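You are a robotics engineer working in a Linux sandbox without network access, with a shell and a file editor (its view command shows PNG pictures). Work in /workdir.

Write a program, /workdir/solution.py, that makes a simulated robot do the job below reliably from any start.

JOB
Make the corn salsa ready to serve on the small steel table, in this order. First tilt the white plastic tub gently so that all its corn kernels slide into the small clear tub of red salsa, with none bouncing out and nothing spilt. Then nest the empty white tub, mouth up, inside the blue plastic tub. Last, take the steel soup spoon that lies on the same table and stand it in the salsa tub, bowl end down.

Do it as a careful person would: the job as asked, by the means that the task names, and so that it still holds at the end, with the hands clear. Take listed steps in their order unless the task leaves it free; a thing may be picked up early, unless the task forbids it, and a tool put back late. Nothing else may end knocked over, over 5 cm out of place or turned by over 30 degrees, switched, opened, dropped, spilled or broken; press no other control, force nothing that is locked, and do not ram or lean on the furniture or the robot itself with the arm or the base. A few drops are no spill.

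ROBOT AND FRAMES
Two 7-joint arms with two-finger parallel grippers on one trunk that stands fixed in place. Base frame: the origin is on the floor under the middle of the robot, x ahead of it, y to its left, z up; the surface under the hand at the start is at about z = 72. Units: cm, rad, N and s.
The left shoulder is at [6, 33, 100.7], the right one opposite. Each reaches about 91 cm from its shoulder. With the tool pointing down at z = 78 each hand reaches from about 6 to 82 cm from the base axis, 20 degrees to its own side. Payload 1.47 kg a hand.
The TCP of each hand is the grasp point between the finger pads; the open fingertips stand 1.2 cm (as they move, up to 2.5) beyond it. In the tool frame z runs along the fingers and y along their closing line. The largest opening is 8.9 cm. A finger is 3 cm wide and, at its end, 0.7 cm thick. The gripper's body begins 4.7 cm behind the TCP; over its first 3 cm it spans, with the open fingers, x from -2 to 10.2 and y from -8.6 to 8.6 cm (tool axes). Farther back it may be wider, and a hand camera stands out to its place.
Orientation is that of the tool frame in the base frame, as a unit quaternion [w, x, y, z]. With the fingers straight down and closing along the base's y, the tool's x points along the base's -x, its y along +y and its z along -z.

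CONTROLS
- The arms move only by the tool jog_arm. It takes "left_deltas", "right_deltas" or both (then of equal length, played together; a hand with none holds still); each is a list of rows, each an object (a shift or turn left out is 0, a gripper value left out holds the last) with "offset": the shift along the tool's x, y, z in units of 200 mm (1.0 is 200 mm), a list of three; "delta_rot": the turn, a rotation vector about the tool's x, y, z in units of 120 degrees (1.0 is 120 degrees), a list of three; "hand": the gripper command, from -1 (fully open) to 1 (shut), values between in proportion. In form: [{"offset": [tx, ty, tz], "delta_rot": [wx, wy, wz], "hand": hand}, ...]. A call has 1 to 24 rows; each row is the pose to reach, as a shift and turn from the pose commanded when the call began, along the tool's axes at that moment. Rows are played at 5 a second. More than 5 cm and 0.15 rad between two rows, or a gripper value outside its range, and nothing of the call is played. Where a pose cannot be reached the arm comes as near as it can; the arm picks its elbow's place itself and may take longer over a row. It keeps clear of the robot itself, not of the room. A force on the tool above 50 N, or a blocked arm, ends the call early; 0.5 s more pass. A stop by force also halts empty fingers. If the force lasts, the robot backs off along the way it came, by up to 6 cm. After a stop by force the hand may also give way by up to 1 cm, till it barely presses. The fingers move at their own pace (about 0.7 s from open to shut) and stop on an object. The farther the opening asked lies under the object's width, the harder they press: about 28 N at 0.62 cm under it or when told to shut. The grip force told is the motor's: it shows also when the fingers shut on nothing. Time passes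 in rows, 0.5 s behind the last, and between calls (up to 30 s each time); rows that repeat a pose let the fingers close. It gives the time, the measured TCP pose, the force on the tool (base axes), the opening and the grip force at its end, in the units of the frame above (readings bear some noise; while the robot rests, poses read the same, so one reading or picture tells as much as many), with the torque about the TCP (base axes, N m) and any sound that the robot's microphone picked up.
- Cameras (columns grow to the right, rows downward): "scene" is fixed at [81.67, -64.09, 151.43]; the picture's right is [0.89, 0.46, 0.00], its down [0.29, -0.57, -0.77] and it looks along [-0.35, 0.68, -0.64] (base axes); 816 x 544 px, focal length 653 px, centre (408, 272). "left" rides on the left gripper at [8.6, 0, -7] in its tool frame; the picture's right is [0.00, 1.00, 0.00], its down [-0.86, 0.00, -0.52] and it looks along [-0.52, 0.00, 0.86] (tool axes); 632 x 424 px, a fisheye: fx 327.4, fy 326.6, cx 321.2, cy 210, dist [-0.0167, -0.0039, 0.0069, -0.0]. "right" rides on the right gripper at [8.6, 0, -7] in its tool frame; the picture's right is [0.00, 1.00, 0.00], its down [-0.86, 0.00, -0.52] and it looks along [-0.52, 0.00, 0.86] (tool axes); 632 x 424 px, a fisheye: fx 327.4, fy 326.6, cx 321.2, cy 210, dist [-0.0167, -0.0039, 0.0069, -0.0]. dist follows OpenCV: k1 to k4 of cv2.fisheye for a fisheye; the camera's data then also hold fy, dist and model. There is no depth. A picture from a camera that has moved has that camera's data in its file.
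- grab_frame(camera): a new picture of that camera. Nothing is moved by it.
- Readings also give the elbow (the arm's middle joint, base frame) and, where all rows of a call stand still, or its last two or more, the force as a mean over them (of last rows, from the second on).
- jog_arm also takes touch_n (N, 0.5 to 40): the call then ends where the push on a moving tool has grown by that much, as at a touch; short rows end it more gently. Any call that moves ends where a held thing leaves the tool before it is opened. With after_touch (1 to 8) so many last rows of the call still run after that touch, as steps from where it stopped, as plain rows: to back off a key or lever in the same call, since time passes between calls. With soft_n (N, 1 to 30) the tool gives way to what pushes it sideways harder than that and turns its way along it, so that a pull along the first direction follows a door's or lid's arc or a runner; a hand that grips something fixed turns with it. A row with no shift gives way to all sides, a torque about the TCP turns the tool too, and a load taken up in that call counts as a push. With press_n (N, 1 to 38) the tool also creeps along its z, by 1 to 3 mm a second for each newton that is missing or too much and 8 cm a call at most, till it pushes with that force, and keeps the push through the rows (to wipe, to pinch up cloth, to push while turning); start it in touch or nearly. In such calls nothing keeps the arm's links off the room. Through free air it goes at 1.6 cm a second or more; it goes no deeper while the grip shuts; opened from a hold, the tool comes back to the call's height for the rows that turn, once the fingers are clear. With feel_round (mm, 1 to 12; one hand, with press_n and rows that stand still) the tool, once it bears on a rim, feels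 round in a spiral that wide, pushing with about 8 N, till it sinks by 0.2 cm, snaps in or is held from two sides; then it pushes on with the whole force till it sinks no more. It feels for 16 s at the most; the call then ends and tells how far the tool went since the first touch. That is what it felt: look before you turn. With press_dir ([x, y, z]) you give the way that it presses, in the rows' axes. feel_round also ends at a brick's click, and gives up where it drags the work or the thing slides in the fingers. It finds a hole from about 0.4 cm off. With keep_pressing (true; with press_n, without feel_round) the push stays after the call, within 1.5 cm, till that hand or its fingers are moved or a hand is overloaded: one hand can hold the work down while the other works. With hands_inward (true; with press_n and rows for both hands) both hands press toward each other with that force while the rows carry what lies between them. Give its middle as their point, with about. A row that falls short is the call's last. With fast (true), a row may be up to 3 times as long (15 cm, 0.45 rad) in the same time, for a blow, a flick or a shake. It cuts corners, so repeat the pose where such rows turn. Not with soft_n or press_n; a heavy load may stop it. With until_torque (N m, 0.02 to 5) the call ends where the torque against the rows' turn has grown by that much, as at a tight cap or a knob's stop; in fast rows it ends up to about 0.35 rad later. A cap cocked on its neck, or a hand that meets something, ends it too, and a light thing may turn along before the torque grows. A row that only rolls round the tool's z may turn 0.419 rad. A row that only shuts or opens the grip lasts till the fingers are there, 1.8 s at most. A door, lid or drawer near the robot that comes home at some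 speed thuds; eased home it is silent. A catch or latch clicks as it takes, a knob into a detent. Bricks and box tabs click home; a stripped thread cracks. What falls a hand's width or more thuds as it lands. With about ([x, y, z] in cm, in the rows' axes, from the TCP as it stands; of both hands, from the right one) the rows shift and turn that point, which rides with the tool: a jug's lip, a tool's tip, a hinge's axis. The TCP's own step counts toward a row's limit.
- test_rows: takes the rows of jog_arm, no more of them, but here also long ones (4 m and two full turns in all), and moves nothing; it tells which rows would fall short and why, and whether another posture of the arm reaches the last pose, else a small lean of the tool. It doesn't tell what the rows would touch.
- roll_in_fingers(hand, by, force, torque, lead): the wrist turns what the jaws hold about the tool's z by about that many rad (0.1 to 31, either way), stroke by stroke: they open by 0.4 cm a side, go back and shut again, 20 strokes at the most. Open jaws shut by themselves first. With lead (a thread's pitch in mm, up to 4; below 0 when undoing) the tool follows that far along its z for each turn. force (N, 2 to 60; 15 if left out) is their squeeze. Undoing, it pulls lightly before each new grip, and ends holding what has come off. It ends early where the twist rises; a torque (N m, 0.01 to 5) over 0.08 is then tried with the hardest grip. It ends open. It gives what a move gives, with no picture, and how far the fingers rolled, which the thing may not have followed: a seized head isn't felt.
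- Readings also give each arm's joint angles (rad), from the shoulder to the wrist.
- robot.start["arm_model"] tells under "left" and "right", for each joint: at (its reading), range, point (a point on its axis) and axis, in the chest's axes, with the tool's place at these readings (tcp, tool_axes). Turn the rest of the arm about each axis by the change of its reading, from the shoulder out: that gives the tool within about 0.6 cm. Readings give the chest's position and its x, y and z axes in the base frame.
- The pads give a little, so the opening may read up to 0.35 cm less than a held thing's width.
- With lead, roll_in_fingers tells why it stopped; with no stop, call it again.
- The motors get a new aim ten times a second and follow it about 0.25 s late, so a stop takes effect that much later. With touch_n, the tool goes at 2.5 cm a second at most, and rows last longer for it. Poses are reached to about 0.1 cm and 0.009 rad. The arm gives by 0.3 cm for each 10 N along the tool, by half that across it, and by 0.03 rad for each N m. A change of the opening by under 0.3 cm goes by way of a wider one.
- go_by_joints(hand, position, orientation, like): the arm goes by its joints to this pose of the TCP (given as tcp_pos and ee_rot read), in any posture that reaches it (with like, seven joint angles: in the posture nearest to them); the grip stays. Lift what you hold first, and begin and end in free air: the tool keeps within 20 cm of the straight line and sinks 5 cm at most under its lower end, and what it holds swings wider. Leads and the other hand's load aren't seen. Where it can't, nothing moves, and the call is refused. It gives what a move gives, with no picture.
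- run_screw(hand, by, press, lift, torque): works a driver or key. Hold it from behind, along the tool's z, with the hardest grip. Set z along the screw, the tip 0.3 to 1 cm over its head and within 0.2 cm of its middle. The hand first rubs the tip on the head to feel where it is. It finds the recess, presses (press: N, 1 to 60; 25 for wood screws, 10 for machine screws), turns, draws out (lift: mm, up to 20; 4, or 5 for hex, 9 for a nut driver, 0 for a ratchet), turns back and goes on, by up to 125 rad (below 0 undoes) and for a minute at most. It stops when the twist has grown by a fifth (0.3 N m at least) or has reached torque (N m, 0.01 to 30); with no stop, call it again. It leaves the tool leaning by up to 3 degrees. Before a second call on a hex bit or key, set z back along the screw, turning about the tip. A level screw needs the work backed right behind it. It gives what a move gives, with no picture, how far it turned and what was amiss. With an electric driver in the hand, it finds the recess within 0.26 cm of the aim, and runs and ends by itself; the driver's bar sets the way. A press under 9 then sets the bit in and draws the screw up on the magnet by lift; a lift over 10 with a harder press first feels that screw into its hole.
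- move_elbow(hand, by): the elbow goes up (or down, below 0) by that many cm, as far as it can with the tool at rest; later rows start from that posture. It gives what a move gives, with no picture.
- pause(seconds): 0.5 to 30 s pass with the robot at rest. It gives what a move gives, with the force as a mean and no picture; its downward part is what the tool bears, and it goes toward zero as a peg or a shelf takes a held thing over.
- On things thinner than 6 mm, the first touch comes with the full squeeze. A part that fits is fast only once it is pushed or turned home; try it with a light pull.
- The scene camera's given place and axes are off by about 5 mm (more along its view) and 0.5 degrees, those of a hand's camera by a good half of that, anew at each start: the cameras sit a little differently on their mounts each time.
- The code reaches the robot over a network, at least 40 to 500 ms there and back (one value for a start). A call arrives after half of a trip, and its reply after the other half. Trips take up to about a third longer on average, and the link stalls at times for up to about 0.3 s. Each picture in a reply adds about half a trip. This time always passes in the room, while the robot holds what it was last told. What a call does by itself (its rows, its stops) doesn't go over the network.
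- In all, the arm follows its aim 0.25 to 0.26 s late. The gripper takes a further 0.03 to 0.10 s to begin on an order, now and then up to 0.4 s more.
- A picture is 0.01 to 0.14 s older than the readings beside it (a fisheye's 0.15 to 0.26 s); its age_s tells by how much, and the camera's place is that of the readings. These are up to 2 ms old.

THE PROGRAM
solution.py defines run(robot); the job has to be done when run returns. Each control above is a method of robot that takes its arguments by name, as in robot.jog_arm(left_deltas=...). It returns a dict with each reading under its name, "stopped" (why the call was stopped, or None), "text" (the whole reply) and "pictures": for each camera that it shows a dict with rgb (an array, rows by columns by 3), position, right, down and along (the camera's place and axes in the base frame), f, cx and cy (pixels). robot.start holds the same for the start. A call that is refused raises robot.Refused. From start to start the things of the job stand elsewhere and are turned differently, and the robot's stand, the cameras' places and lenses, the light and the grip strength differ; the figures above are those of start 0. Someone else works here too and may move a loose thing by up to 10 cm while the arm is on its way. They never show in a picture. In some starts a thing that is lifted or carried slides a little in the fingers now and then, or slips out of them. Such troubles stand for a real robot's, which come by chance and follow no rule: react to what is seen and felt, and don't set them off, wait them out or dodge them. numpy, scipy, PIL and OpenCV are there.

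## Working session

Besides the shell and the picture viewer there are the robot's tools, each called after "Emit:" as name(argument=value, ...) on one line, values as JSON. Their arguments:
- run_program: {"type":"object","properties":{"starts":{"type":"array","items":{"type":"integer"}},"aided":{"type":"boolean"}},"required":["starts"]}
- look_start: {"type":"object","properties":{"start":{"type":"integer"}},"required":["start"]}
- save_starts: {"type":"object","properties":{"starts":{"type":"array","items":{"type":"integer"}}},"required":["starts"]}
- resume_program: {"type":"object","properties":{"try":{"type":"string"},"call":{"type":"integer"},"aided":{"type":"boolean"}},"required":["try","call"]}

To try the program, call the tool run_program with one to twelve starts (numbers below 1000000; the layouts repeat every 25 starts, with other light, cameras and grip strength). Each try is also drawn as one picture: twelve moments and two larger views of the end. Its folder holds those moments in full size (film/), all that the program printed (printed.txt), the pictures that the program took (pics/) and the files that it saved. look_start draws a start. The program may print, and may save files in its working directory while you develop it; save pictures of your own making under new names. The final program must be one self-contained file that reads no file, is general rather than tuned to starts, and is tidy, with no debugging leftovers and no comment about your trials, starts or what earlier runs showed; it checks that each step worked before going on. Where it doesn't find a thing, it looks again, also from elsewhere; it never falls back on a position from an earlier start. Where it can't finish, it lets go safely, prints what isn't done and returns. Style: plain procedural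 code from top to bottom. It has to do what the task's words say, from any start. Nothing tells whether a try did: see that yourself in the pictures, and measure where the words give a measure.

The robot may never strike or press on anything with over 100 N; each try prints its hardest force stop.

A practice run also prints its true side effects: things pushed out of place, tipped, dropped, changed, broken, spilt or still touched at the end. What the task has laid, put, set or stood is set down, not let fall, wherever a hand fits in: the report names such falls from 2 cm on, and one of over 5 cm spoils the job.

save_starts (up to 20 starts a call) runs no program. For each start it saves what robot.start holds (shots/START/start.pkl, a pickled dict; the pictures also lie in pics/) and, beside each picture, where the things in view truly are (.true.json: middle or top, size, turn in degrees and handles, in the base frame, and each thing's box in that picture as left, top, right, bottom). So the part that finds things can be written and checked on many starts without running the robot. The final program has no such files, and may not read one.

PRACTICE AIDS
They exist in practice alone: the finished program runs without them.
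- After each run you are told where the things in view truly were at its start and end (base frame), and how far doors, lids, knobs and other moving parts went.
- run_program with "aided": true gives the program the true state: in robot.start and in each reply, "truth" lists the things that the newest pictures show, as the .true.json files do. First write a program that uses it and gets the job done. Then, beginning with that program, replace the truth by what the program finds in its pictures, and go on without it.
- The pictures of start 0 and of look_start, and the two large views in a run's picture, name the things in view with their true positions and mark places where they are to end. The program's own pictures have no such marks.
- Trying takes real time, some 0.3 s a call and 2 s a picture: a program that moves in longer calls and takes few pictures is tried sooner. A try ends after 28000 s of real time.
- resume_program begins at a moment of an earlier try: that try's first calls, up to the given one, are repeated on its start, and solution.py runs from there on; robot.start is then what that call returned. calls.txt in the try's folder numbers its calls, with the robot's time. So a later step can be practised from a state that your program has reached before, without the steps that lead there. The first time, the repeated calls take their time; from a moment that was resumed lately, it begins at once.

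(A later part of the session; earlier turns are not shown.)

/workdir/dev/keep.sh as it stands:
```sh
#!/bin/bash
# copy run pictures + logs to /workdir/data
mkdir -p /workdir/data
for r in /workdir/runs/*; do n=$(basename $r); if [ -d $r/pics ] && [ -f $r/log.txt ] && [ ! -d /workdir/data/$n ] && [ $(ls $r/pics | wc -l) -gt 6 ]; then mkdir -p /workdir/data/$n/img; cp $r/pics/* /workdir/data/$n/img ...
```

Emit:
run_program(starts=[151,153,155,157,158,159,161,163,164,176], aided=true)

```text
start 151: the program ran to its end; ended at 207 s after 94 calls; force stops 0; side effects: none; picture: runs/030_start151/film.png
truly, at the start (base frame, cm): plastic tub middle [75.7, 25.8, 76.5], turned -175.0 degrees; salsa tub middle [57.7, -0.8, 77.1], turned -164.0 degrees; plastic tub middle [75.8, 5.5, 76.5], turned -151.0 degrees; soup spoon middle [48.7, -27.6, 72.9], turned -51.0 degrees; tostada middle [34.4, -7.1, 76.5], turned 30.0 degrees; tostada middle [34.8, -7.1, 75.8], turned -20.0 degrees; sealed chilli powder jar middle [26.0, 8.0, 81.5], turned 90.0 degrees; tostada middle [34.3, -6.6, 75.1], turned -70.0 degrees
truly, at the end (base frame, cm): plastic tub middle [75.8, 5.4, 79.7], turned 168.0 degrees; salsa tub middle [57.7, -0.8, 77.1], turned -164.0 degrees; plastic tub middle [75.8, 5.4, 76.5], turned -150.0 degrees; soup spoon middle [59.1, 2.5, 80.3], turned -115.0 degrees; tostada middle [34.4, -7.1, 76.5], turned 30.0 degrees; tostada middle [34.8, -7.1, 75.8], turned -20.0 degrees; foil ball middle [51.0, 24.9, 74.3], turned 120.0 degrees; tostada middle [34.3, -6.6, 75.1], turned -70.0 degrees; tostada middle [34.8, -7.0, 74.4], turned -120.0 degrees; tortilla middle [66.3, -20.7, 72.2]; sealed napkin pack middle [42.0, 10.5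, 77.0], turned 102.0 degrees; tostada middle [34.2, -7.1, 73.7], turned -170.0 degrees; tostada middle [34.9, -6.8, 73.0], turned 140.0 degrees; tostada middle [34.1, -6.9, 72.3], turned 90.0 degrees; sealed chilli powder jar middle [26.0, 8.0, 81.5], turned 90.0 degrees; green bucket middle [92.0, -24.0, 83.5], turned 140.0 degrees
truly, parts that move: bucket handle turns from 93 (shut) to -93 (open) degrees: 93 at the start, 93 to 93 on the way, 93 at the end
The corn is in the salsa, the white tub is in the blue one, and the spoon stands in the salsa.

start 153: the program ran to its end; ended at 228 s after 92 calls; force stops 0; side effects: none; picture: runs/030_start153/film.png
truly, at the start (base frame, cm): plastic tub middle [82.6, 29.8, 76.5], turned 130.0 degrees; salsa tub middle [69.6, -2.0, 77.1], turned 3.0 degrees; plastic tub middle [77.0, 12.0, 76.5], turned 90.0 degrees; soup spoon middle [43.7, -22.0, 72.9], turned 146.0 degrees; tostada middle [39.4, -2.1, 76.5], turned 30.0 degrees
truly, at the end (base frame, cm): plastic tub middle [76.8, 11.9, 79.6], turned 114.0 degrees; salsa tub middle [69.6, -2.0, 77.1], turned 3.0 degrees; plastic tub middle [76.8, 11.8, 76.5], turned 88.0 degrees; soup spoon middle [71.5, 0.9, 80.3], turned -122.0 degrees; tortilla middle [71.3, -15.7, 72.2]; foil ball middle [56.0, 29.9, 74.3], turned 120.0 degrees; sealed napkin pack middle [47.0, 15.5, 77.0], turned 102.0 degrees; tostada middle [39.4, -2.1, 76.5], turned 30.0 degrees; tostada middle [39.8, -2.1, 75.8], turned -20.0 degrees; tostada middle [39.3, -1.6, 75.1], turned -70.0 degrees; tostada middle [39.8, -2.0, 74.4], turned -120.0 degrees; green bucket middle [97.0, -19.0, 83.5], turned 140.0 degrees; tostada middle [39.2, -2.1, 73.7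], turned -170.0 degrees; tostada middle [39.9, -1.8, 73.0], turned 140.0 degrees; sealed chilli powder jar middle [31.0, 13.0, 81.5], turned 90.0 degrees; tostada middle [39.1, -1.9, 72.3], turned 90.0 degrees
truly, parts that move: bucket handle turns from 93 (shut) to -93 (open) degrees: 93 at the start, 93 to 93 on the way, 93 at the end
The corn is in the salsa, the white tub is in the blue one, and the spoon stands in the salsa.

start 155: the program ran to its end; ended at 230 s after 95 calls; force stops 0; side effects: none; picture: runs/030_start155/film.png
truly, at the start (base frame, cm): plastic tub middle [75.1, 18.1, 76.5], turned 20.0 degrees; salsa tub middle [52.9, -23.1, 77.1], turned -80.0 degrees; plastic tub middle [75.1, -1.3, 76.5], turned 42.0 degrees; soup spoon middle [31.9, -34.6, 72.9], turned -14.0 degrees; tostada middle [34.5, -12.1, 76.5], turned 30.0 degrees; tostada middle [34.8, -12.0, 75.8], turned -20.0 degrees; tostada middle [34.3, -11.6, 75.1], turned -70.0 degrees; sealed chilli powder jar middle [26.0, 3.0, 81.5], turned 90.0 degrees; tostada middle [34.8, -12.0, 74.4], turned -120.0 degrees; tostada middle [34.2, -12.1, 73.7], turned -170.0 degrees
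truly, at the end (base frame, cm): plastic tub middle [75.1, -1.3, 79.7], turned 5.0 degrees; salsa tub middle [52.9, -23.1, 77.1], turned -80.0 degrees; plastic tub middle [75.1, -1.3, 76.5], turned 41.0 degrees; soup spoon middle [54.9, -20.9, 79.9], turned -133.0 degrees; tostada middle [34.5, -12.1, 76.5], turned 30.0 degrees; tostada middle [34.8, -12.0, 75.8], turned -20.0 degrees; foil ball middle [51.0, 20.0, 74.3], turned 120.0 degrees; tostada middle [34.3, -11.6, 75.1], turned -70.0 degrees; tostada middle [34.8, -12.0, 74.4], turned -120.0 degrees; tostada middle [34.2, -12.1, 73.7], turned -170.0 degrees; tortilla middle [66.3, -25.7, 72.2]; tostada middle [34.9, -11.8, 73.0], turned 140.0 degrees; tostada middle [34.1, -11.9, 72.3], turned 90.0 degrees; sealed napkin pack middle [42.0, 5.5, 77.0], turned 102.0 degrees; sealed chilli powder jar middle [26.0, 3.0, 81.5], turned 90.0 degrees
truly, parts that move: bucket handle turns from 93 (shut) to -93 (open) degrees: 93 at the start, 93 to 93 on the way, 93 at the end
The corn is in the salsa, the white tub is in the blue one, and the spoon stands in the salsa.

start 157: the program ran to its end; ended at 228 s after 91 calls; force stops 0; side effects: none; picture: runs/030_start157/film.png
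truly, at the start (base frame, cm): plastic tub middle [91.4, 24.2, 76.5], turned 30.0 degrees; salsa tub middle [61.2, -3.1, 77.1], turned 0.0 degrees; plastic tub middle [81.2, 5.7, 76.5], turned 13.0 degrees; soup spoon middle [33.3, -30.4, 72.9], turned -149.0 degrees; sealed chilli powder jar middle [31.0, 3.0, 81.5], turned 90.0 degrees; tostada middle [39.4, -12.1, 76.5], turned 30.0 degrees; tostada middle [39.8, -12.1, 75.8], turned -20.0 degrees; tostada middle [39.3, -11.6, 75.1], turned -70.0 degrees; tostada middle [39.8, -12.0, 74.4], turned -120.0 degrees; sealed napkin pack middle [47.0, 5.5, 77.0], turned 102.0 degrees; tostada middle [39.2, -12.1, 73.7], turned -170.0 degrees; tostada middle [39.9, -11.8, 73.0], turned 140.0 degrees; tostada middle [39.1, -11.9, 72.3], turned 90.0 degrees
truly, at the end (base frame, cm): plastic tub middle [81.1, 5.7, 79.6], turned 16.0 degrees; salsa tub middle [61.2, -3.1, 77.1], turned 0.0 degrees; plastic tub middle [81.1, 5.6, 76.5], turned 13.0 degrees; soup spoon middle [63.0, -0.2, 80.3], turned -118.0 degrees; tostada middle [39.4, -12.1, 76.5], turned 30.0 degrees; tostada middle [39.8, -12.1, 75.8], turned -20.0 degrees; tostada middle [39.3, -11.6, 75.1], turned -70.0 degrees; sealed napkin pack middle [47.0, 5.5, 77.0], turned 102.0 degrees; tostada middle [39.8, -12.0, 74.4], turned -120.0 degrees; tostada middle [39.2, -12.1, 73.7], turned -170.0 degrees; tostada middle [39.9, -11.8, 73.0], turned 140.0 degrees; foil ball middle [56.0, 19.9, 74.3], turned 120.0 degrees; tostada middle [39.1, -11.9, 72.3], turned 90.0 degrees; tortilla middle [71.3, -25.7, 72.2]; sealed chilli powder jar middle [31.0, 3.0, 81.5], turned 90.0 degrees
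truly, parts that move: bucket handle turns from 93 (shut) to -93 (open) degrees: 93 at the start, 93 to 93 on the way, 93 at the end
The corn is in the salsa, the white tub is in the blue one, and the spoon stands in the salsa.

start 158: the program ran to its end; ended at 292 s after 124 calls; force stops 0; side effects: none; picture: runs/030_start158/film.png
truly, at the start (base frame, cm): plastic tub middle [80.8, 24.3, 76.5], turned -98.0 degrees; salsa tub middle [53.1, -15.2, 77.1], turned 91.0 degrees; plastic tub middle [74.2, 4.6, 76.5], turned -47.0 degrees; soup spoon middle [46.7, -25.1, 72.9], turned -4.0 degrees; tostada middle [34.4, -7.1, 76.5], turned 30.0 degrees; tostada middle [34.8, -7.0, 75.8], turned -20.0 degrees; tostada middle [34.3, -6.6, 75.1], turned -70.0 degrees; tostada middle [34.8, -7.0, 74.4], turned -120.0 degrees
truly, at the end (base frame, cm): plastic tub middle [73.9, 5.6, 79.6], turned -128.0 degrees; salsa tub middle [53.1, -15.2, 77.1], turned 91.0 degrees; plastic tub middle [73.9, 5.6, 76.5], turned -46.0 degrees; soup spoon middle [55.4, -12.0, 80.7], turned -121.0 degrees; foil ball middle [51.0, 25.0, 74.3], turned 120.0 degrees; tostada middle [34.4, -7.1, 76.5], turned 30.0 degrees; tostada middle [34.8, -7.0, 75.8], turned -20.0 degrees; tostada middle [34.3, -6.6, 75.1], turned -70.0 degrees; tostada middle [34.8, -7.0, 74.4], turned -120.0 degrees; tostada middle [34.2, -7.1, 73.7], turned -170.0 degrees; tortilla middle [66.3, -20.7, 72.2]; tostada middle [34.9, -6.8, 73.0], turned 140.0 degrees; tostada middle [34.1, -6.9, 72.3], turned 90.0 degrees; sealed napkin pack middle [42.0, 10.5, 77.0], turned 102.0 degrees; sealed chilli powder jar middle [26.0, 8.0, 81.5], turned 90.0 degrees
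truly, parts that move: bucket handle turns from 93 (shut) to -93 (open) degrees: 93 at the start, 93 to 93 on the way, 93 at the end
stand_spoon: the spoon is not in the fingers
The corn is in the salsa, the white tub is in the blue one, and the spoon stands in the salsa.

start 159: the program ran to its end; ended at 222 s after 91 calls; force stops 0; side effects: none; picture: runs/030_start159/film.png
truly, at the start (base frame, cm): plastic tub middle [85.1, 21.1, 76.5], turned 76.0 degrees; salsa tub middle [55.4, -12.7, 77.1], turned -164.0 degrees; plastic tub middle [73.6, -3.4, 76.5], turned -12.0 degrees; soup spoon middle [48.3, -28.6, 72.9], turned -179.0 degrees; tostada middle [34.5, -12.1, 76.5], turned 30.0 degrees; tostada middle [34.8, -12.0, 75.8], turned -20.0 degrees; sealed chilli powder jar middle [26.0, 3.0, 81.5], turned 90.0 degrees; tostada middle [34.3, -11.6, 75.1], turned -70.0 degrees
truly, at the end (base frame, cm): plastic tub middle [73.6, -3.7, 79.7], turned 52.0 degrees; salsa tub middle [55.4, -12.7, 77.1], turned -164.0 degrees; plastic tub middle [73.6, -3.7, 76.5], turned -15.0 degrees; soup spoon middle [56.9, -9.5, 80.4], turned -116.0 degrees; tostada middle [34.5, -12.1, 76.5], turned 30.0 degrees; tostada middle [34.8, -12.0, 75.8], turned -20.0 degrees; tostada middle [34.3, -11.6, 75.1], turned -70.0 degrees; tostada middle [34.8, -12.0, 74.4], turned -120.0 degrees; tostada middle [34.2, -12.1, 73.7], turned -170.0 degrees; tortilla middle [66.3, -25.7, 72.2]; foil ball middle [51.0, 20.0, 74.3], turned 120.0 degrees; tostada middle [34.9, -11.8, 73.0], turned 140.0 degrees; tostada middle [34.1, -11.9, 72.3], turned 90.0 degrees; sealed napkin pack middle [42.0, 5.5, 77.0], turned 102.0 degrees; sealed chilli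 powder jar middle [26.0, 3.0, 81.5], turned 90.0 degrees
truly, parts that move: bucket handle turns from 93 (shut) to -93 (open) degrees: 93 at the start, 93 to 93 on the way, 93 at the end
The corn is in the salsa, the white tub is in the blue one, and the spoon stands in the salsa.

start 161: the program ran to its end; ended at 220 s after 94 calls; force stops 0; side effects: none; picture: runs/030_start161/film.png
truly, at the start (base frame, cm): plastic tub middle [80.9, 26.7, 76.5], turned -44.0 degrees; salsa tub middle [52.5, -6.6, 77.1], turned 90.0 degrees; plastic tub middle [70.7, 3.0, 76.5], turned 156.0 degrees; soup spoon middle [38.9, -28.0, 72.9], turned -19.0 degrees; tostada middle [34.4, -7.1, 76.5], turned 30.0 degrees; tostada middle [34.8, -7.1, 75.8], turned -20.0 degrees; tostada middle [34.3, -6.6, 75.1], turned -70.0 degrees; tostada middle [34.8, -7.0, 74.4], turned -120.0 degrees; sealed chilli powder jar middle [26.0, 8.0, 81.5], turned 90.0 degrees; tostada middle [34.2, -7.1, 73.7], turned -170.0 degrees; tostada middle [34.9, -6.8, 73.0], turned 140.0 degrees; tostada middle [34.1, -6.9, 72.3], turned 90.0 degrees
truly, at the end (base frame, cm): plastic tub middle [70.5, 3.0, 79.6], turned -75.0 degrees; salsa tub middle [52.5, -6.6, 77.1], turned 90.0 degrees; plastic tub middle [70.5, 3.0, 76.5], turned 157.0 degrees; soup spoon middle [54.0, -3.1, 80.5], turned -112.0 degrees; tostada middle [34.4, -7.1, 76.5], turned 30.0 degrees; tostada middle [34.8, -7.1, 75.8], turned -20.0 degrees; tostada middle [34.3, -6.6, 75.1], turned -70.0 degrees; tostada middle [34.8, -7.0, 74.4], turned -120.0 degrees; tostada middle [34.2, -7.1, 73.7], turned -170.0 degrees; foil ball middle [51.0, 24.9, 74.3], turned 120.0 degrees; tostada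 middle [34.9, -6.8, 73.0], turned 140.0 degrees; tortilla middle [66.3, -20.7, 72.2]; sealed napkin pack middle [42.0, 10.5, 77.0], turned 102.0 degrees; sealed chilli powder jar middle [26.0, 8.0, 81.5], turned 90.0 degrees
truly, parts that move: bucket handle turns from 93 (shut) to -93 (open) degrees: 93 at the start, 93 to 93 on the way, 93 at the end
The corn is in the salsa, the white tub is in the blue one, and the spoon stands in the salsa.

start 163: the program ran to its end; ended at 200 s after 92 calls; force stops 0; side effects: none; picture: runs/030_start163/film.png
truly, at the start (base frame, cm): plastic tub middle [77.0, 24.7, 76.5], turned 95.0 degrees; salsa tub middle [67.5, -12.9, 77.1], turned -179.0 degrees; plastic tub middle [74.5, 3.1, 76.5], turned 170.0 degrees; soup spoon middle [37.9, -32.5, 72.9], turned 162.0 degrees; sealed chilli powder jar middle [31.0, 3.0, 81.5], turned 90.0 degrees; tostada middle [39.5, -12.1, 76.5], turned 30.0 degrees; tostada middle [39.8, -12.0, 75.8], turned -20.0 degrees; tostada middle [39.3, -11.6, 75.1], turned -70.0 degrees; tostada middle [39.8, -12.0, 74.4], turned -120.0 degrees; tostada middle [39.2, -12.1, 73.7], turned -170.0 degrees
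truly, at the end (base frame, cm): plastic tub middle [74.3, 3.2, 79.7], turned 78.0 degrees; salsa tub middle [67.5, -12.9, 77.1], turned -179.0 degrees; plastic tub middle [74.3, 3.2, 76.5], turned 169.0 degrees; soup spoon middle [69.6, -10.3, 80.2], turned -132.0 degrees; tortilla middle [71.3, -25.7, 72.2]; foil ball middle [56.0, 20.0, 74.3], turned 120.0 degrees; tostada middle [39.5, -12.1, 76.5], turned 30.0 degrees; tostada middle [39.8, -12.0, 75.8], turned -20.0 degrees; tostada middle [39.3, -11.6, 75.1], turned -70.0 degrees; tostada middle [39.8, -12.0, 74.4], turned -120.0 degrees; tostada middle [39.2, -12.1, 73.7], turned -170.0 degrees; tostada middle [39.9, -11.8, 73.0], turned 140.0 degrees; tostada middle [39.1, -11.9, 72.3], turned 90.0 degrees; sealed napkin pack middle [47.0, 5.5, 77.0], turned 102.0 degrees; green bucket middle [97.0, -29.0, 83.5], turned 140.0 degrees; sealed chilli powder jar middle [31.0, 3.0, 81.5], turned 90.0 degrees
truly, parts that move: bucket handle turns from 93 (shut) to -93 (open) degrees: 93 at the start, 93 to 93 on the way, 93 at the end
The corn is in the salsa, the white tub is in the blue one, and the spoon stands in the salsa.

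start 164: the program ran to its end; ended at 192 s after 92 calls; force stops 0; side effects: none; picture: runs/030_start164/film.png
truly, at the start (base frame, cm): plastic tub middle [76.9, 22.5, 76.5], turned 94.0 degrees; salsa tub middle [53.2, -4.8, 77.1], turned 85.0 degrees; plastic tub middle [71.6, 1.9, 76.5], turned -100.0 degrees; soup spoon middle [34.0, -26.7, 72.9], turned 179.0 degrees; tostada middle [34.4, -7.1, 76.5], turned 30.0 degrees; tostada middle [34.8, -7.0, 75.8], turned -20.0 degrees; tostada middle [34.3, -6.6, 75.1], turned -70.0 degrees; tostada middle [34.8, -7.0, 74.4], turned -120.0 degrees; tostada middle [34.2, -7.1, 73.7], turned -170.0 degrees; sealed chilli powder jar middle [26.0, 8.0, 81.5], turned 90.0 degrees; tostada middle [34.9, -6.8, 73.0], turned 140.0 degrees; tostada middle [34.1, -6.9, 72.3], turned 90.0 degrees; sealed napkin pack middle [42.0, 10.5, 77.0], turned 102.0 degrees
truly, at the end (base frame, cm): plastic tub middle [71.7, 2.2, 79.6], turned 69.0 degrees; salsa tub middle [53.2, -4.8, 77.1], turned 85.0 degrees; plastic tub middle [71.7, 2.2, 76.5], turned -105.0 degrees; soup spoon middle [55.0, -1.0, 80.8], turned -114.0 degrees; tostada middle [34.4, -7.1, 76.5], turned 30.0 degrees; tostada middle [34.8, -7.0, 75.8], turned -20.0 degrees; tostada middle [34.3, -6.6, 75.1], turned -70.0 degrees; tostada middle [34.8, -7.0, 74.4], turned -120.0 degrees; foil ball middle [51.0, 25.0, 74.3], turned 120.0 degrees; tostada middle [34.2, -7.1, 73.7], turned -170.0 degrees; tostada middle [34.9, -6.8, 73.0], turned 140.0 degrees; tostada middle [34.1, -6.9, 72.3], turned 90.0 degrees; tortilla middle [66.3, -20.7, 72.2]; sealed napkin pack middle [42.0, 10.5, 77.0], turned 102.0 degrees; sealed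 chilli powder jar middle [26.0, 8.0, 81.5], turned 90.0 degrees
truly, parts that move: bucket handle turns from 93 (shut) to -93 (open) degrees: 93 at the start, 93 to 93 on the way, 93 at the end
The corn is in the salsa, the white tub is in the blue one, and the spoon stands in the salsa.

start 176: the program ran to its end; ended at 283 s after 118 calls; force stops 0; side effects: none; picture: runs/030_start176/film.png
truly, at the start (base frame, cm): plastic tub middle [75.7, 25.8, 76.5], turned -175.0 degrees; salsa tub middle [57.7, -0.8, 77.1], turned -164.0 degrees; plastic tub middle [75.8, 5.5, 76.5], turned -151.0 degrees; soup spoon middle [48.7, -27.6, 72.9], turned -51.0 degrees; tostada middle [34.4, -7.1, 76.5], turned 30.0 degrees; tostada middle [34.8, -7.1, 75.8], turned -20.0 degrees; tostada middle [34.3, -6.6, 75.1], turned -70.0 degrees; tostada middle [34.8, -7.0, 74.4], turned -120.0 degrees; tostada middle [34.2, -7.1, 73.7], turned -170.0 degrees; sealed chilli powder jar middle [26.0, 8.0, 81.5], turned 90.0 degrees; tostada middle [34.9, -6.8, 73.0], turned 140.0 degrees; tostada middle [34.1, -6.9, 72.3], turned 90.0 degrees; sealed napkin pack middle [42.0, 10.5, 77.0], turned 102.0 degrees
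truly, at the end (base frame, cm): plastic tub middle [75.5, 5.9, 79.6], turned 168.0 degrees; salsa tub middle [57.7, -0.8, 77.1], turned -164.0 degrees; plastic tub middle [75.4, 5.8, 76.5], turned -141.0 degrees; soup spoon middle [59.1, 2.7, 80.5], turned -114.0 degrees; tostada middle [34.4, -7.1, 76.5], turned 30.0 degrees; tostada middle [34.8, -7.1, 75.8], turned -20.0 degrees; foil ball middle [51.0, 24.9, 74.3], turned 120.0 degrees; tostada middle [34.3, -6.6, 75.1], turned -70.0 degrees; tostada middle [34.8, -7.0, 74.4], turned -120.0 degrees; tortilla middle [66.3, -20.7, 72.2]; tostada middle [34.2, -7.1, 73.7], turned -170.0 degrees; sealed napkin pack middle [42.0, 10.5, 77.0], turned 102.0 degrees; tostada middle [34.9, -6.8, 73.0], turned 140.0 degrees; tostada middle [34.1, -6.9, 72.3], turned 90.0 degrees; sealed chilli powder jar middle [26.0, 8.0, 81.5], turned 90.0 degrees; green bucket middle [92.0, -24.0, 83.5], turned 140.0 degrees
truly, parts that move: bucket handle turns from 93 (shut) to -93 (open) degrees: 93 at the start, 93 to 93 on the way, 93 at the end
stand_spoon: the spoon is not where it was seen
The corn is in the salsa, the white tub is in the blue one, and the spoon stands in the salsa.
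```

```bash
cd /workdir; dev/keep.sh; python3 dev/digest.py runs/030_* | cut -c1-250; python3 dev/stray.py runs/030_* > /dev/null
```

```text
030_start151 | white q0.46 e0.2 | blue q0.71 e0.2 | salsa q0.45 e0.9 | hold q0.34 lean 35..34 e0.2 | corn TFF | nested 0.3 [0.04 0.09 3.09] | spoon S0.34/0.18 0.46 0.42 0.38 up0.54 | tilt 63
030_start153 | white q0.40 e0.6 | blue q0.71 e0.3 | salsa q0.46 e0.6 | hold q0.32 lean 34..34 e0.2 | corn TFF | nested 0.28 [-0.21 -0.55  3.22] | spoon S0.43/0.16 0.44 0.39 0.23 up0.43 | tilt 63
030_start155 | white q0.48 e0.3 | blue q0.76 e0.3 | salsa q0.55 e0.8 | hold q0.29 lean 35..34 e0.4 | corn TFF | nested 0.29 [ 0.35 -0.1   2.93] | spoon S0.25/0.18 0.43 0.49 0.41 up0.62 | tilt 59
030_start157 | white q0.60 e0.5 | blue q0.81 e0.2 | salsa q0.51 e0.6 | hold q0.34 lean 44..44 e0.2 | corn TFF | nested 0.3 [0.49 0.21 2.42] | spoon S0.28/0.16 0.33 0.36 0.32 up0.52 | tilt 62
030_start158 | white q0.42 e0.2 | blue q0.75 e0.2 | salsa q0.49 e0.5 | hold q0.34 lean 35..16 e0.4 | corn TFF | nested 0.34 [-0.44  0.36  3.03] | spoon S0.47/0.14 0.47 0.44 0.40 S0.47/0.13 0.52 0.46 0.46 up0.60 | tilt 68
     83 jog right 202.9 [42.83, -24.91, 81.11] w 0.0 q [0.0, 0.3, 0.3, 2.2, 2.8, -0.6, 0.6] elb [19, -31, 127] F [0.5, -0.1, 0.8] take_spoon<stand_spoon stopped in row 8 (right hand): the held thing left the tool; the commanded pose 
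    > stand_spoon: the spoon is not in the fingers
030_start159 | white q0.48 e0.6 | blue q0.82 e0.1 | salsa q0.45 e0.5 | hold q0.33 lean 54..52 e0.2 | corn TFF | nested 0.34 [ 0.56 -0.26  3.05] | spoon S0.39/0.11 0.34 0.43 0.29 up0.58 | tilt 63
030_start161 | white q0.53 e0.5 | blue q0.74 e0.2 | salsa q0.51 e0.4 | hold q0.35 lean 35..25 e0.3 | corn TFF | nested 0.3 [-0.27 -0.45  3.31] | spoon S0.37/0.15 0.47 0.45 0.42 up0.71 | tilt 65
030_start163 | white q0.56 e0.7 | blue q0.68 e0.2 | salsa q0.42 e0.4 | hold q0.33 lean 34..33 e0.2 | corn TFF | nested 0.31 [-0.    0.16  3.3 ] | spoon S0.31/0.18 0.36 0.33 0.36 up0.44 | tilt 62
030_start164 | white q0.46 e0.7 | blue q0.75 e0.4 | salsa q0.51 e0.4 | hold q0.32 lean 34..27 e0.4 | corn TFF | nested 0.32 [0.17 0.33 3.14] | spoon S0.27/0.18 0.38 0.33 0.28 up0.65 | tilt 71
030_start176 | white q0.49 e0.6 | blue q0.73 e0.2 | salsa q0.48 e0.6 | hold q0.31 lean 35..28 e0.3 | corn TFF | nested 0.31 [-0.41 -0.14  3.17] | spoon S0.35/0.16 0.42 0.43 0.00 S0.45/0.15 0.47 0.43 0.44 up0.65 | tilt 65
    > stand_spoon: the spoon is not where it was seen
```

View /tmp/a.png

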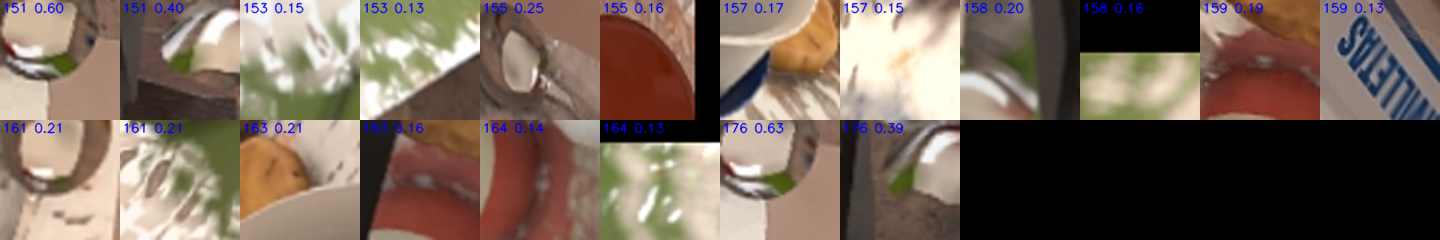

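```bash
cd /workdir/dev && cat build.sh && ./build.sh && cmp final.py ../solution.py && wc -l ../solution.py && sed -n 1,420p ../solution.py
```

```text
#!/bin/bash
cd /workdir/dev; cat p_head.py p_eyes.py p_main.py > final.py; cat final.py "$@" > ../solution.py; python3 -m pyflakes final.py 2>/dev/null; python3 -c "compile(open('../solution.py').read(),'s','exec')"; wc -l final.py
818 final.py
818 ../solution.py
"""Pour the corn into the salsa, nest the white tub in the blue one, stand the spoon in the salsa.

The left hand works the white tub and the right hand the spoon. Things are found by laying their
outlines on the edges in the pictures of the hand cameras. Lengths are in cm, angles in degrees.
"""
import cv2
import numpy as np
from scipy.spatial.transform import Rotation

# A tub's frame lies in the middle of its mouth, with z out of it.
TABLE = 72.0
TUB_RIM, TUB_FOOT, TUB_HEIGHT, TUB_TAPER = 6.5, 5.0, 9.0, 9.5
NESTED_RISE = 3.1
SALSA_RIM, SALSA_HEIGHT, SALSA_RED = 4.9, 10.2, 0.23
# The spoon's frame lies on the table under its middle, with x toward the bowl.
SPOON_TIP = np.array([8.85, 0.0, 1.1])

SHOULDER = {"left": np.array([6.0, 33.0, 100.7]), "right": np.array([6.0, -33.0, 100.7])}
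WRIST = np.array([0.0, 0.0, -24.7])
ARM_LENGTH, WRIST_CRANK = 64.87, 7.6
WIDE_OPEN = 8.9
ATTEMPTS = 9

X, Y, Z = np.eye(3)
inv = np.linalg.inv

readings = {}       # the robot's latest readings
camera_errors = {}  # hand: how far the given place of its camera is off, in the tool's axes
places = {}         # thing: the frame in which it last stood
holds = {}          # hand: the tool's pose in the frame of the thing that it holds
misses = []         # (kind, frame): where the spoon proved not to be, or a hand met something
CARGO = {"left": "white tub", "right": "spoon"}


class Setback(Exception):
    """A check failed: the step has to be begun again."""


# ---------------------------------------------------------------- geometry

def turn(axis, degrees):
    return Rotation.from_rotvec(np.asarray(axis) * np.radians(degrees)).as_matrix()


def heading(degrees):
    return turn(Z, degrees) @ X


def azimuth(vector):
    return np.degrees(np.arctan2(vector[1], vector[0]))


def wrapped(degrees):
    return (degrees + 180) % 360 - 180


def frame(position, axes=np.eye(3)):
    T = np.eye(4)
    T[:3, :3], T[:3, 3] = axes, position
    return T


def raised(T, height):
    return frame(height * Z) @ T


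def placed(T, points):
    return np.asarray(points) @ T[:3, :3].T + T[:3, 3]


def apart(A, B):
    """The distance and the angle between two frames."""
    return np.linalg.norm(A[:3, 3] - B[:3, 3]), np.degrees(Rotation.from_matrix(A[:3, :3].T @ B[:3, :3]).magnitude())


def blend(A, B, share):
    twist = Rotation.from_matrix(A[:3, :3].T @ B[:3, :3]).as_rotvec()
    return frame(A[:3, 3] + share * (B[:3, 3] - A[:3, 3]), A[:3, :3] @ Rotation.from_rotvec(share * twist).as_matrix())


def bearing(hand, point):
    """The direction in which a shoulder sees a point."""
    return azimuth(point - SHOULDER[hand])


def tool_pose(position, yaw, lean):
    """Fingers down, camera on the side of yaw, then the fingers raised by lean toward that side."""
    return frame(position, turn(Z, yaw) @ turn(Y, -lean) @ np.diag([1.0, -1.0, -1.0]))


# ---------------------------------------------------------------- moving

def tcp(hand):
    w, x, y, z = readings[hand + "_ee_rot"]
    return frame(readings[hand + "_tcp_pos"], Rotation.from_quat([x, y, z, w]).as_matrix())


def opening(hand):
    return readings[hand + "_grip_width"]


def carried(hand):
    """The frame of the thing in a hand."""
    return tcp(hand) @ inv(holds[hand])


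def bent_backward(hand):
    return hand == "right" and readings["right_joint angles"][5] < 0


def spare_reach(hand, T):
    """How much farther the arm could stretch at this pose, with the wrist bent the way it is now."""
    arm = SHOULDER[hand] - placed(T, WRIST)
    along = arm @ T[:3, 2]
    across = np.sqrt(max(arm @ arm - along ** 2, 0)) + WRIST_CRANK * (1 if bent_backward(hand) else -1)
    return ARM_LENGTH - np.hypot(across, along)


def within_reach(hand, T):
    """The pose, drawn back toward the shoulder if the arm would be nearly straight there."""
    return frame(-max(0, 3 - spare_reach(hand, T)) * heading(bearing(hand, placed(T, WRIST)))) @ T


def set_fingers(robot, hand, width):
    """Open the fingers to a width; 0 shuts them with full force."""
    readings.update(robot.jog_arm(**{hand + "_deltas": [{"hand": 1 - 2 * width / WIDE_OPEN}] * 4}))


def check_grip(robot, hand):
    if "left the tool" in (readings["stopped"] or ""):
        set_fingers(robot, hand, 0)
        readings["stopped"] = f"the {CARGO[hand]} shifted in the fingers"
    if opening(hand) < 0.17:
        del holds[hand], places[CARGO[hand]]
        raise Setback(f"the {CARGO[hand]} is not in the fingers")


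def move(robot, hand, *goals, step=3.5, angle=6.0, **touch):
    """Go straight from pose to pose, by at most step and angle a row. True if it ended at a touch."""
    if min(spare_reach(hand, goal) for goal in goals) < 0:
        raise Setback(f"the {hand} hand cannot reach that far")
    path = [tcp(hand)]
    for goal in goals:
        start = path[-1]
        count = int(np.ceil(max(1, *np.divide(apart(start, goal), (step, angle)))))
        path += [blend(start, goal, (row + 1) / count) for row in range(count)]
    path = path[1:] if touch else path[1:] + path[-1:] * 2
    for first in range(0, len(path), 24):
        batch = path[first:first + 24]
        shifts = [inv(tcp(hand)) @ T for T in batch]
        rows = [{"offset": (D[:3, 3] / 20).tolist(),
                 "delta_rot": (Rotation.from_matrix(D[:3, :3]).as_rotvec(degrees=True) / 120).tolist()}
                for D in shifts]
        readings.update(robot.jog_arm(**{hand + "_deltas": rows}, **touch))
        if hand in holds:
            check_grip(robot, hand)
        if touch and "as much as was asked" in (readings["stopped"] or ""):
            return True
        distance, twist = apart(tcp(hand), batch[-1])
        if readings["stopped"] or distance > 1.0 or twist > 2.5:
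            raise Setback(readings["stopped"] or f"the {hand} hand fell short")
    return False


def swing(robot, hand, goal):
    """Move to a pose, turning about the vertical the way that the last joint has room for."""
    def yaw_to_arm(T):
        return azimuth(T[:3, 1]) + 90 - bearing(hand, T[:3, 3])

    start = tcp(hand)
    joint = np.degrees(readings[hand + "_joint angles"][6]) * (1 if hand == "left" else -1)
    yaw = (wrapped(yaw_to_arm(goal)) - joint - wrapped(yaw_to_arm(start) - joint)
           + bearing(hand, goal[:3, 3]) - bearing(hand, start[:3, 3]))
    unturned = frame(goal[:3, 3], turn(Z, -yaw) @ goal[:3, :3])
    stages = []
    for share in np.linspace(0, 1, 2 + int(abs(yaw) / 60))[1:]:
        T = blend(start, unturned, share)
        stages.append(frame(T[:3, 3], turn(Z, share * yaw) @ T[:3, :3]))
    move(robot, hand, *stages)


def change_posture(robot, hand, goal, *postures):
    """Go by the joints to a pose, in the first of some postures that the arm can take."""
    x, y, z, w = Rotation.from_matrix(goal[:3, :3]).as_quat()
    for like in postures:
        try:
            readings.update(robot.go_by_joints(hand=hand, position=goal[:3, 3].tolist(),
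                                               orientation=[w, x, y, z], like=like))
            return
        except robot.Refused:
            continue


def back_off(robot, hand):
    """Rise clear of everything on the table, with the fingers apart if they are empty."""
    if hand not in holds and opening(hand) < 2:
        set_fingers(robot, hand, 2.9)
    height = TABLE + (22 if hand == "left" else 27) - tcp(hand)[2, 3]
    if height > 0:
        move(robot, hand, raised(tcp(hand), height), step=1.5)


# ---------------------------------------------------------------- outlines

def ring(radius, height, count=72):
    angles = np.linspace(0, 2 * np.pi, count + 1)
    return np.column_stack([radius * np.cos(angles), radius * np.sin(angles), np.full_like(angles, height)])


def strokes(*lines):
    """An outline: the pairs of neighbouring points along some lines."""
    return np.concatenate([np.stack([line[:-1], line[1:]], axis=1) for line in lines])


def handle_side():
    along = [-8.85, -7.0, -5.0, -3.0, 0.0, 2.0, 3.2, 4.3]
    heights = [0.3, 0.2, 0.45, 0.85, 1.4, 1.7, 1.55, 1.2]
    half_widths = [0.55, 0.55, 0.51, 0.44, 0.32, 0.25, 0.25, 0.27]
    x = np.linspace(-8.3, 3.7, 25)
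    side = np.column_stack([x, np.interp(x, along, half_widths), np.interp(x, along, heights)])
    return strokes(side, ring(0.55, 0.3, 16)[4:9] - 8.3 * X)


def finger_outline():
    """Edges and screws of the fully open fingers, in the tool's frame."""
    ends = [([1.64, 5.17, 0.83], [1.64, 5.19, -0.52]), ([1.64, 5.25, -0.77], [1.64, 5.27, -2.77]),
            ([1.64, 4.65, 0.95], [1.64, 5.1, 0.95]), ([1.64, 4.7, 0.43], [1.64, 4.68, -2.47]),
            ([1.34, 4.45, 0.96], [-1.16, 4.45, 0.96]), ([-1.41, 4.45, 0.63], [-1.41, 4.45, -2.67])]
    lines = [np.linspace(a, b, 9) for a, b in ends]
    lines += [ring(radius, 1.64, 12)[:, ::-1] + [0, 5.42, -3.52] for radius in (0.28, 0.45)]
    return strokes(*lines, *[line * [1, -1, 1] for line in lines])


FINGERS = finger_outline()
HANDLE = [handle_side(), handle_side() * [1, -1, 1]]
BOWL = strokes(ring(1, 1.15, 32) * [2.42, 2.25, 1] + 6.55 * X)
SPOON = HANDLE + [BOWL]
WHOLE_TUB = strokes(ring(6.64, -0.05), ring(6.27, 0.2), ring(6.12, -0.6), ring(5.03, -8.8))
TUB_BODY = np.vstack([ring(6.9, 0), ring(5.3, -TUB_HEIGHT)])
# Each tub's circle (its rim, or the edge of the salsa), the height of its mouth, and the doubt in the circle's height.
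TUBS = {"white tub": (ring(6.65, 0), TABLE + TUB_HEIGHT, 0.05),
        "blue tub": (ring(6.65, 0), TABLE + TUB_HEIGHT, 0.05),
        "salsa": (ring(4.33, -2.1), TABLE + SALSA_HEIGHT, 0.25)}


# ---------------------------------------------------------------- seeing

def project(picture, points):
    """Where points of the room show in a picture, as column + 1j * row."""
    offset = points - picture["position"]
    across, depth = offset @ picture["right"] + 1j * (offset @ picture["down"]), offset @ picture["along"]
    if picture.get("model") == "fisheye":
        angle = np.arctan2(abs(across), depth)
        across *= angle * np.polyval(np.r_[picture["dist"][::-1], 1], np.minimum(angle, 1.3) ** 2) / (abs(across) + 1e-9)
    else:
        across /= np.maximum(depth, 1e-3)
    return picture["cx"] + picture["f"] * across.real + 1j * (picture["cy"] + picture.get("fy", picture["f"]) * across.imag)


def sample(image, pixels):
    return cv2.remap(image, np.float32(np.atleast_2d(pixels.real)), np.float32(np.atleast_2d(pixels.imag)), cv2.INTER_LINEAR)


def patch(picture, points):
    """The pixels that the convex hull of some points covers."""
    pixels = project(picture, points)
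    corners = np.int32(np.column_stack([pixels.real, pixels.imag]))
    return cv2.fillConvexPoly(np.zeros(picture["rgb"].shape[:2], np.uint8), cv2.convexHull(corners), 1) > 0


def behind_gripper(picture, T, width):
    """The part of a hand's picture that its own gripper or the rim of the lens hides."""
    rows, columns = np.indices(picture["rgb"].shape[:2])
    hidden = (rows > 400) | (np.hypot(columns - picture["cx"], rows - picture["cy"]) > 340)
    pad, tip = width / 2, 2.5 - 1.35 * (width / 8.9) ** 3
    finger = [(pad - 0.12, tip), (pad + 0.95, tip), (pad + 1.3, tip - 1.8), (pad + 1.3, tip - 4.8), (pad - 0.12, tip - 4.8)]
    link = [(pad, tip - 4.5), (pad + 1.6, tip - 3.9), (pad + 3.4, tip - 6.0), (7.2, -5.0), (pad + 0.5, -5.5)]
    for side in (1, -1):
        for section in (finger, link):
            hidden |= patch(picture, placed(T, [[x, side * y, z] for x in (1.7, -1.6) for y, z in section]))
    return hidden


def edge_field(shades, clear):
    """Sharp edges and thin lines as vectors at twice their angle, so that light and dark count alike."""
    smooth = cv2.GaussianBlur(shades, (0, 0), 0.8)
    slopes = (cv2.Sobel(smooth, -1, 1, 0) + 1j * cv2.Sobel(smooth, -1, 0, 1)) / 8
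    xx, xy, yy = (cv2.Sobel(smooth, -1, order, 2 - order) / 4 for order in (2, 1, 0))
    edges = -(slopes ** 2 + 1.8 * (xx - yy + 2j * xy) * (xx + yy)).mean(axis=2)
    power = abs(edges) + 1e-12
    ridge = np.maximum(power - 0.9 * cv2.GaussianBlur(power, (0, 0), 3), 0)
    edges *= ridge / power / (cv2.dilate(ridge, None) + 0.006 ** 2)
    edges *= cv2.erode(np.uint8(clear > 0.99), None, iterations=2)
    return np.float32(np.dstack([edges.real, edges.imag]))


def prepared(picture, hidden):
    shades, clear = np.log(np.float32(picture["rgb"]) + 10), np.float32(~hidden)
    return dict(picture, shades=shades, clear=clear, edges=edge_field(shades, clear))


def agreement(pictures, outline, frames, blur):
    """How well an outline lies on edges, summed over its strokes and the pictures, for each of many frames."""
    points = np.einsum("nij,skj->nski", frames[:, :3, :3], outline, optimize=True) + frames[:, None, None, :3, 3]
    total = 0
    for picture in pictures:
        pixels = project(picture, points)
        way = (pixels[..., 1] - pixels[..., 0]) ** 2
        edges = sample(cv2.GaussianBlur(picture["edges"], (0, 0), blur), pixels.mean(axis=2))
        total += ((edges[..., 0] * way.real + edges[..., 1] * way.imag) / (abs(way) + 1e-9)).sum(axis=1)
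    return total


def quality(pictures, outline, T):
    """The mean agreement of the strokes in view: near 0 on clutter, at most 1."""
    seen = sum(sample(picture["clear"], project(picture, placed(T, outline[:, 0]))).sum() for picture in pictures)
    return agreement(pictures, outline, T[None], 0.7)[0] / max(seen, 0.5 * len(outline) * len(pictures))


def fit(pictures, outline, guess, spread, blurs=(4, 3, 2, 1.4, 1, 0.7, 0.5)):
    """Shift and turn a frame until its outline lies on edges; spread gives the doubt in cm and degrees."""
    random = np.random.default_rng(0)
    middle, scatter = np.zeros(6), np.diag(np.square(spread, dtype=float))
    for blur in blurs:
        tries = random.multivariate_normal(middle, scatter, 400)
        frames = np.tile(np.eye(4), (len(tries), 1, 1))
        frames[:, :3, :3] = Rotation.from_rotvec(np.radians(tries[:, 3:])).as_matrix()
        frames[:, :3, 3] = tries[:, :3]
        order = np.argsort(-agreement(pictures, outline, guess @ frames, blur))[:16]
        middle, scatter = tries[order].mean(axis=0), 1.5 * np.cov(tries[order].T) + 0.04 * scatter
    return guess @ frames[order[0]]


def sweep(pictures, parts, height, centre, reach, yaws=(0,), count=8, cell=0.12):
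    """The likeliest frames of a thing that stands level at a known height, within reach of a centre."""
    margin, size = int(10 / cell), int(2 * reach / cell)
    ticks = (np.arange(size + 2 * margin) - margin) * cell - reach
    x, y = np.meshgrid(centre[0] + ticks, centre[1] + ticks)
    planes = {}
    for level in set(np.round(np.concatenate(parts)[:, 0, 2] / 0.4)):
        edges = 0
        for picture in pictures:
            pixels = project(picture, np.dstack([x, y, np.full_like(x, height + 0.4 * level)]))
            edges += edge_field(sample(picture["shades"], pixels), sample(picture["clear"], pixels))
        planes[level] = cv2.split(cv2.GaussianBlur(edges, (0, 0), 1.0))

    def scores(outline, yaw):
        total = np.zeros((size, size), np.float32)
        for a, b in outline @ turn(Z, yaw).T:
            column, row = margin + np.int32(np.round((a + b)[:2] / 2 / cell))
            way = np.exp(2j * np.arctan2(b[1] - a[1], b[0] - a[0]))
            for edges, weight in zip(planes[np.round(a[2] / 0.4)], (way.real, way.imag)):
                total = cv2.scaleAdd(edges[row:row + size, column:column + size], weight, total)
        return np.maximum(total, 0)

    best, best_yaw = np.zeros((2, size, size), np.float32)
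    for yaw in yaws:
        score = np.prod([scores(outline, yaw) for outline in parts], axis=0)
        best_yaw[score > best] = yaw
        best = np.maximum(best, score)
    rows, columns = np.nonzero((best == cv2.dilate(best, np.ones((15, 15)))) & (best > 0))
    order = np.argsort(-best[rows, columns])[:count]
    return [frame([x[0, column + margin], y[row + margin, 0], height], turn(Z, best_yaw[row, column]))
            for row, column in zip(rows[order], columns[order])]


# ---------------------------------------------------------------- finding

OVERVIEWS = {"left": [tool_pose([62, 16, 107], -10, 42), tool_pose([58, 22, 105], 15, 42),
                      tool_pose([60, 6, 105], -15, 42), tool_pose([70, 28, 106], 0, 45)],
             "right": [tool_pose([44, -28, 106], 42, 38), tool_pose([54, -36, 106], 40, 38),
                       tool_pose([40, -16, 108], 62, 38)]}
SPOON_VIEWS = [tool_pose([44, -20, 94], 0, 15), tool_pose([42, -27, 90], 0, 25),
               tool_pose([38, -32, 92], 55, 25), tool_pose([38, -22, 94], -45, 20)]
SPOON_REGIONS = [([42, -24], [0, 0, 0]), ([64, -21], [22, 3, 8]), ([56, 4], [14, 28, 10])]


def calibrate(robot, hand):
    """Learn how a camera sits on its mount from where it shows the open fingers."""
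    picture = robot.grab_frame(camera=hand)["pictures"][hand]
    picture = prepared(picture, np.zeros(picture["rgb"].shape[:2], bool))
    T = fit([picture], FINGERS, tcp(hand), [0.3, 0.3, 0.3, 0, 0, 0], blurs=(6, 4, 3, 2, 1.4, 1, 0.7, 0.5))
    camera_errors[hand] = (inv(tcp(hand)) @ T)[:3, 3] * (quality([picture], FINGERS, T) > 0.3)


def gauge_hold(picture):
    """Measure anew how the white tub sits in the left hand."""
    outline = placed(inv(holds["left"]), WHOLE_TUB)
    fits = [fit([picture], outline, tcp("left"), [0.1, 0.08, 0.1, 0.5, 1, 0.5], blurs=(2, 1.4, 1, 0.7))]
    fits += [fit([picture], outline, tcp("left"), [slide, 0.05, slide, 0.3, 12 * slide, 0.3],
                 blurs=(8, 6, 4, 3, 2, 1.4, 1, 0.7)) for slide in (0.5, 1.0)]
    best = max(fits, key=lambda T: quality([picture], outline, T))
    if quality([picture], outline, best) < 0.18:
        raise Setback("the white tub cannot be made out in the hand")
    hold = holds["left"] @ inv(best) @ tcp("left")
    holds["left"] = frame([0, 0, 0], turn(Z, -90 - azimuth(hold[:3, 1]))) @ hold


def look(robot, hand):
    """A new picture of a hand's camera, with the gripper and a held tub masked out."""
    picture = dict(robot.grab_frame(camera=hand)["pictures"][hand])
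    picture["position"] = picture["position"] - tcp(hand)[:3, :3] @ camera_errors[hand]
    picture["gripper"] = behind_gripper(picture, tcp(hand), opening(hand))
    picture = prepared(picture, picture["gripper"])
    if hand == "left" and hand in holds:
        gauge_hold(picture)
        picture = prepared(picture, picture["gripper"] | patch(picture, placed(carried(hand), TUB_BODY)))
    return picture


def tints(picture, area):
    """How blue and how red the pixels of an area are."""
    red, green, blue = cv2.GaussianBlur(picture["shades"], (0, 0), 1.5)[area].T
    return green - red, red - green - 0.6 * (green - blue)


def has_colour(picture, name, T):
    """Whether the inside of a tub's circle has the colour of that tub."""
    inside = patch(picture, placed(T, TUBS[name][0] * [0.9, 0.9, 1])) & (picture["clear"] > 0)
    if not inside.any():
```

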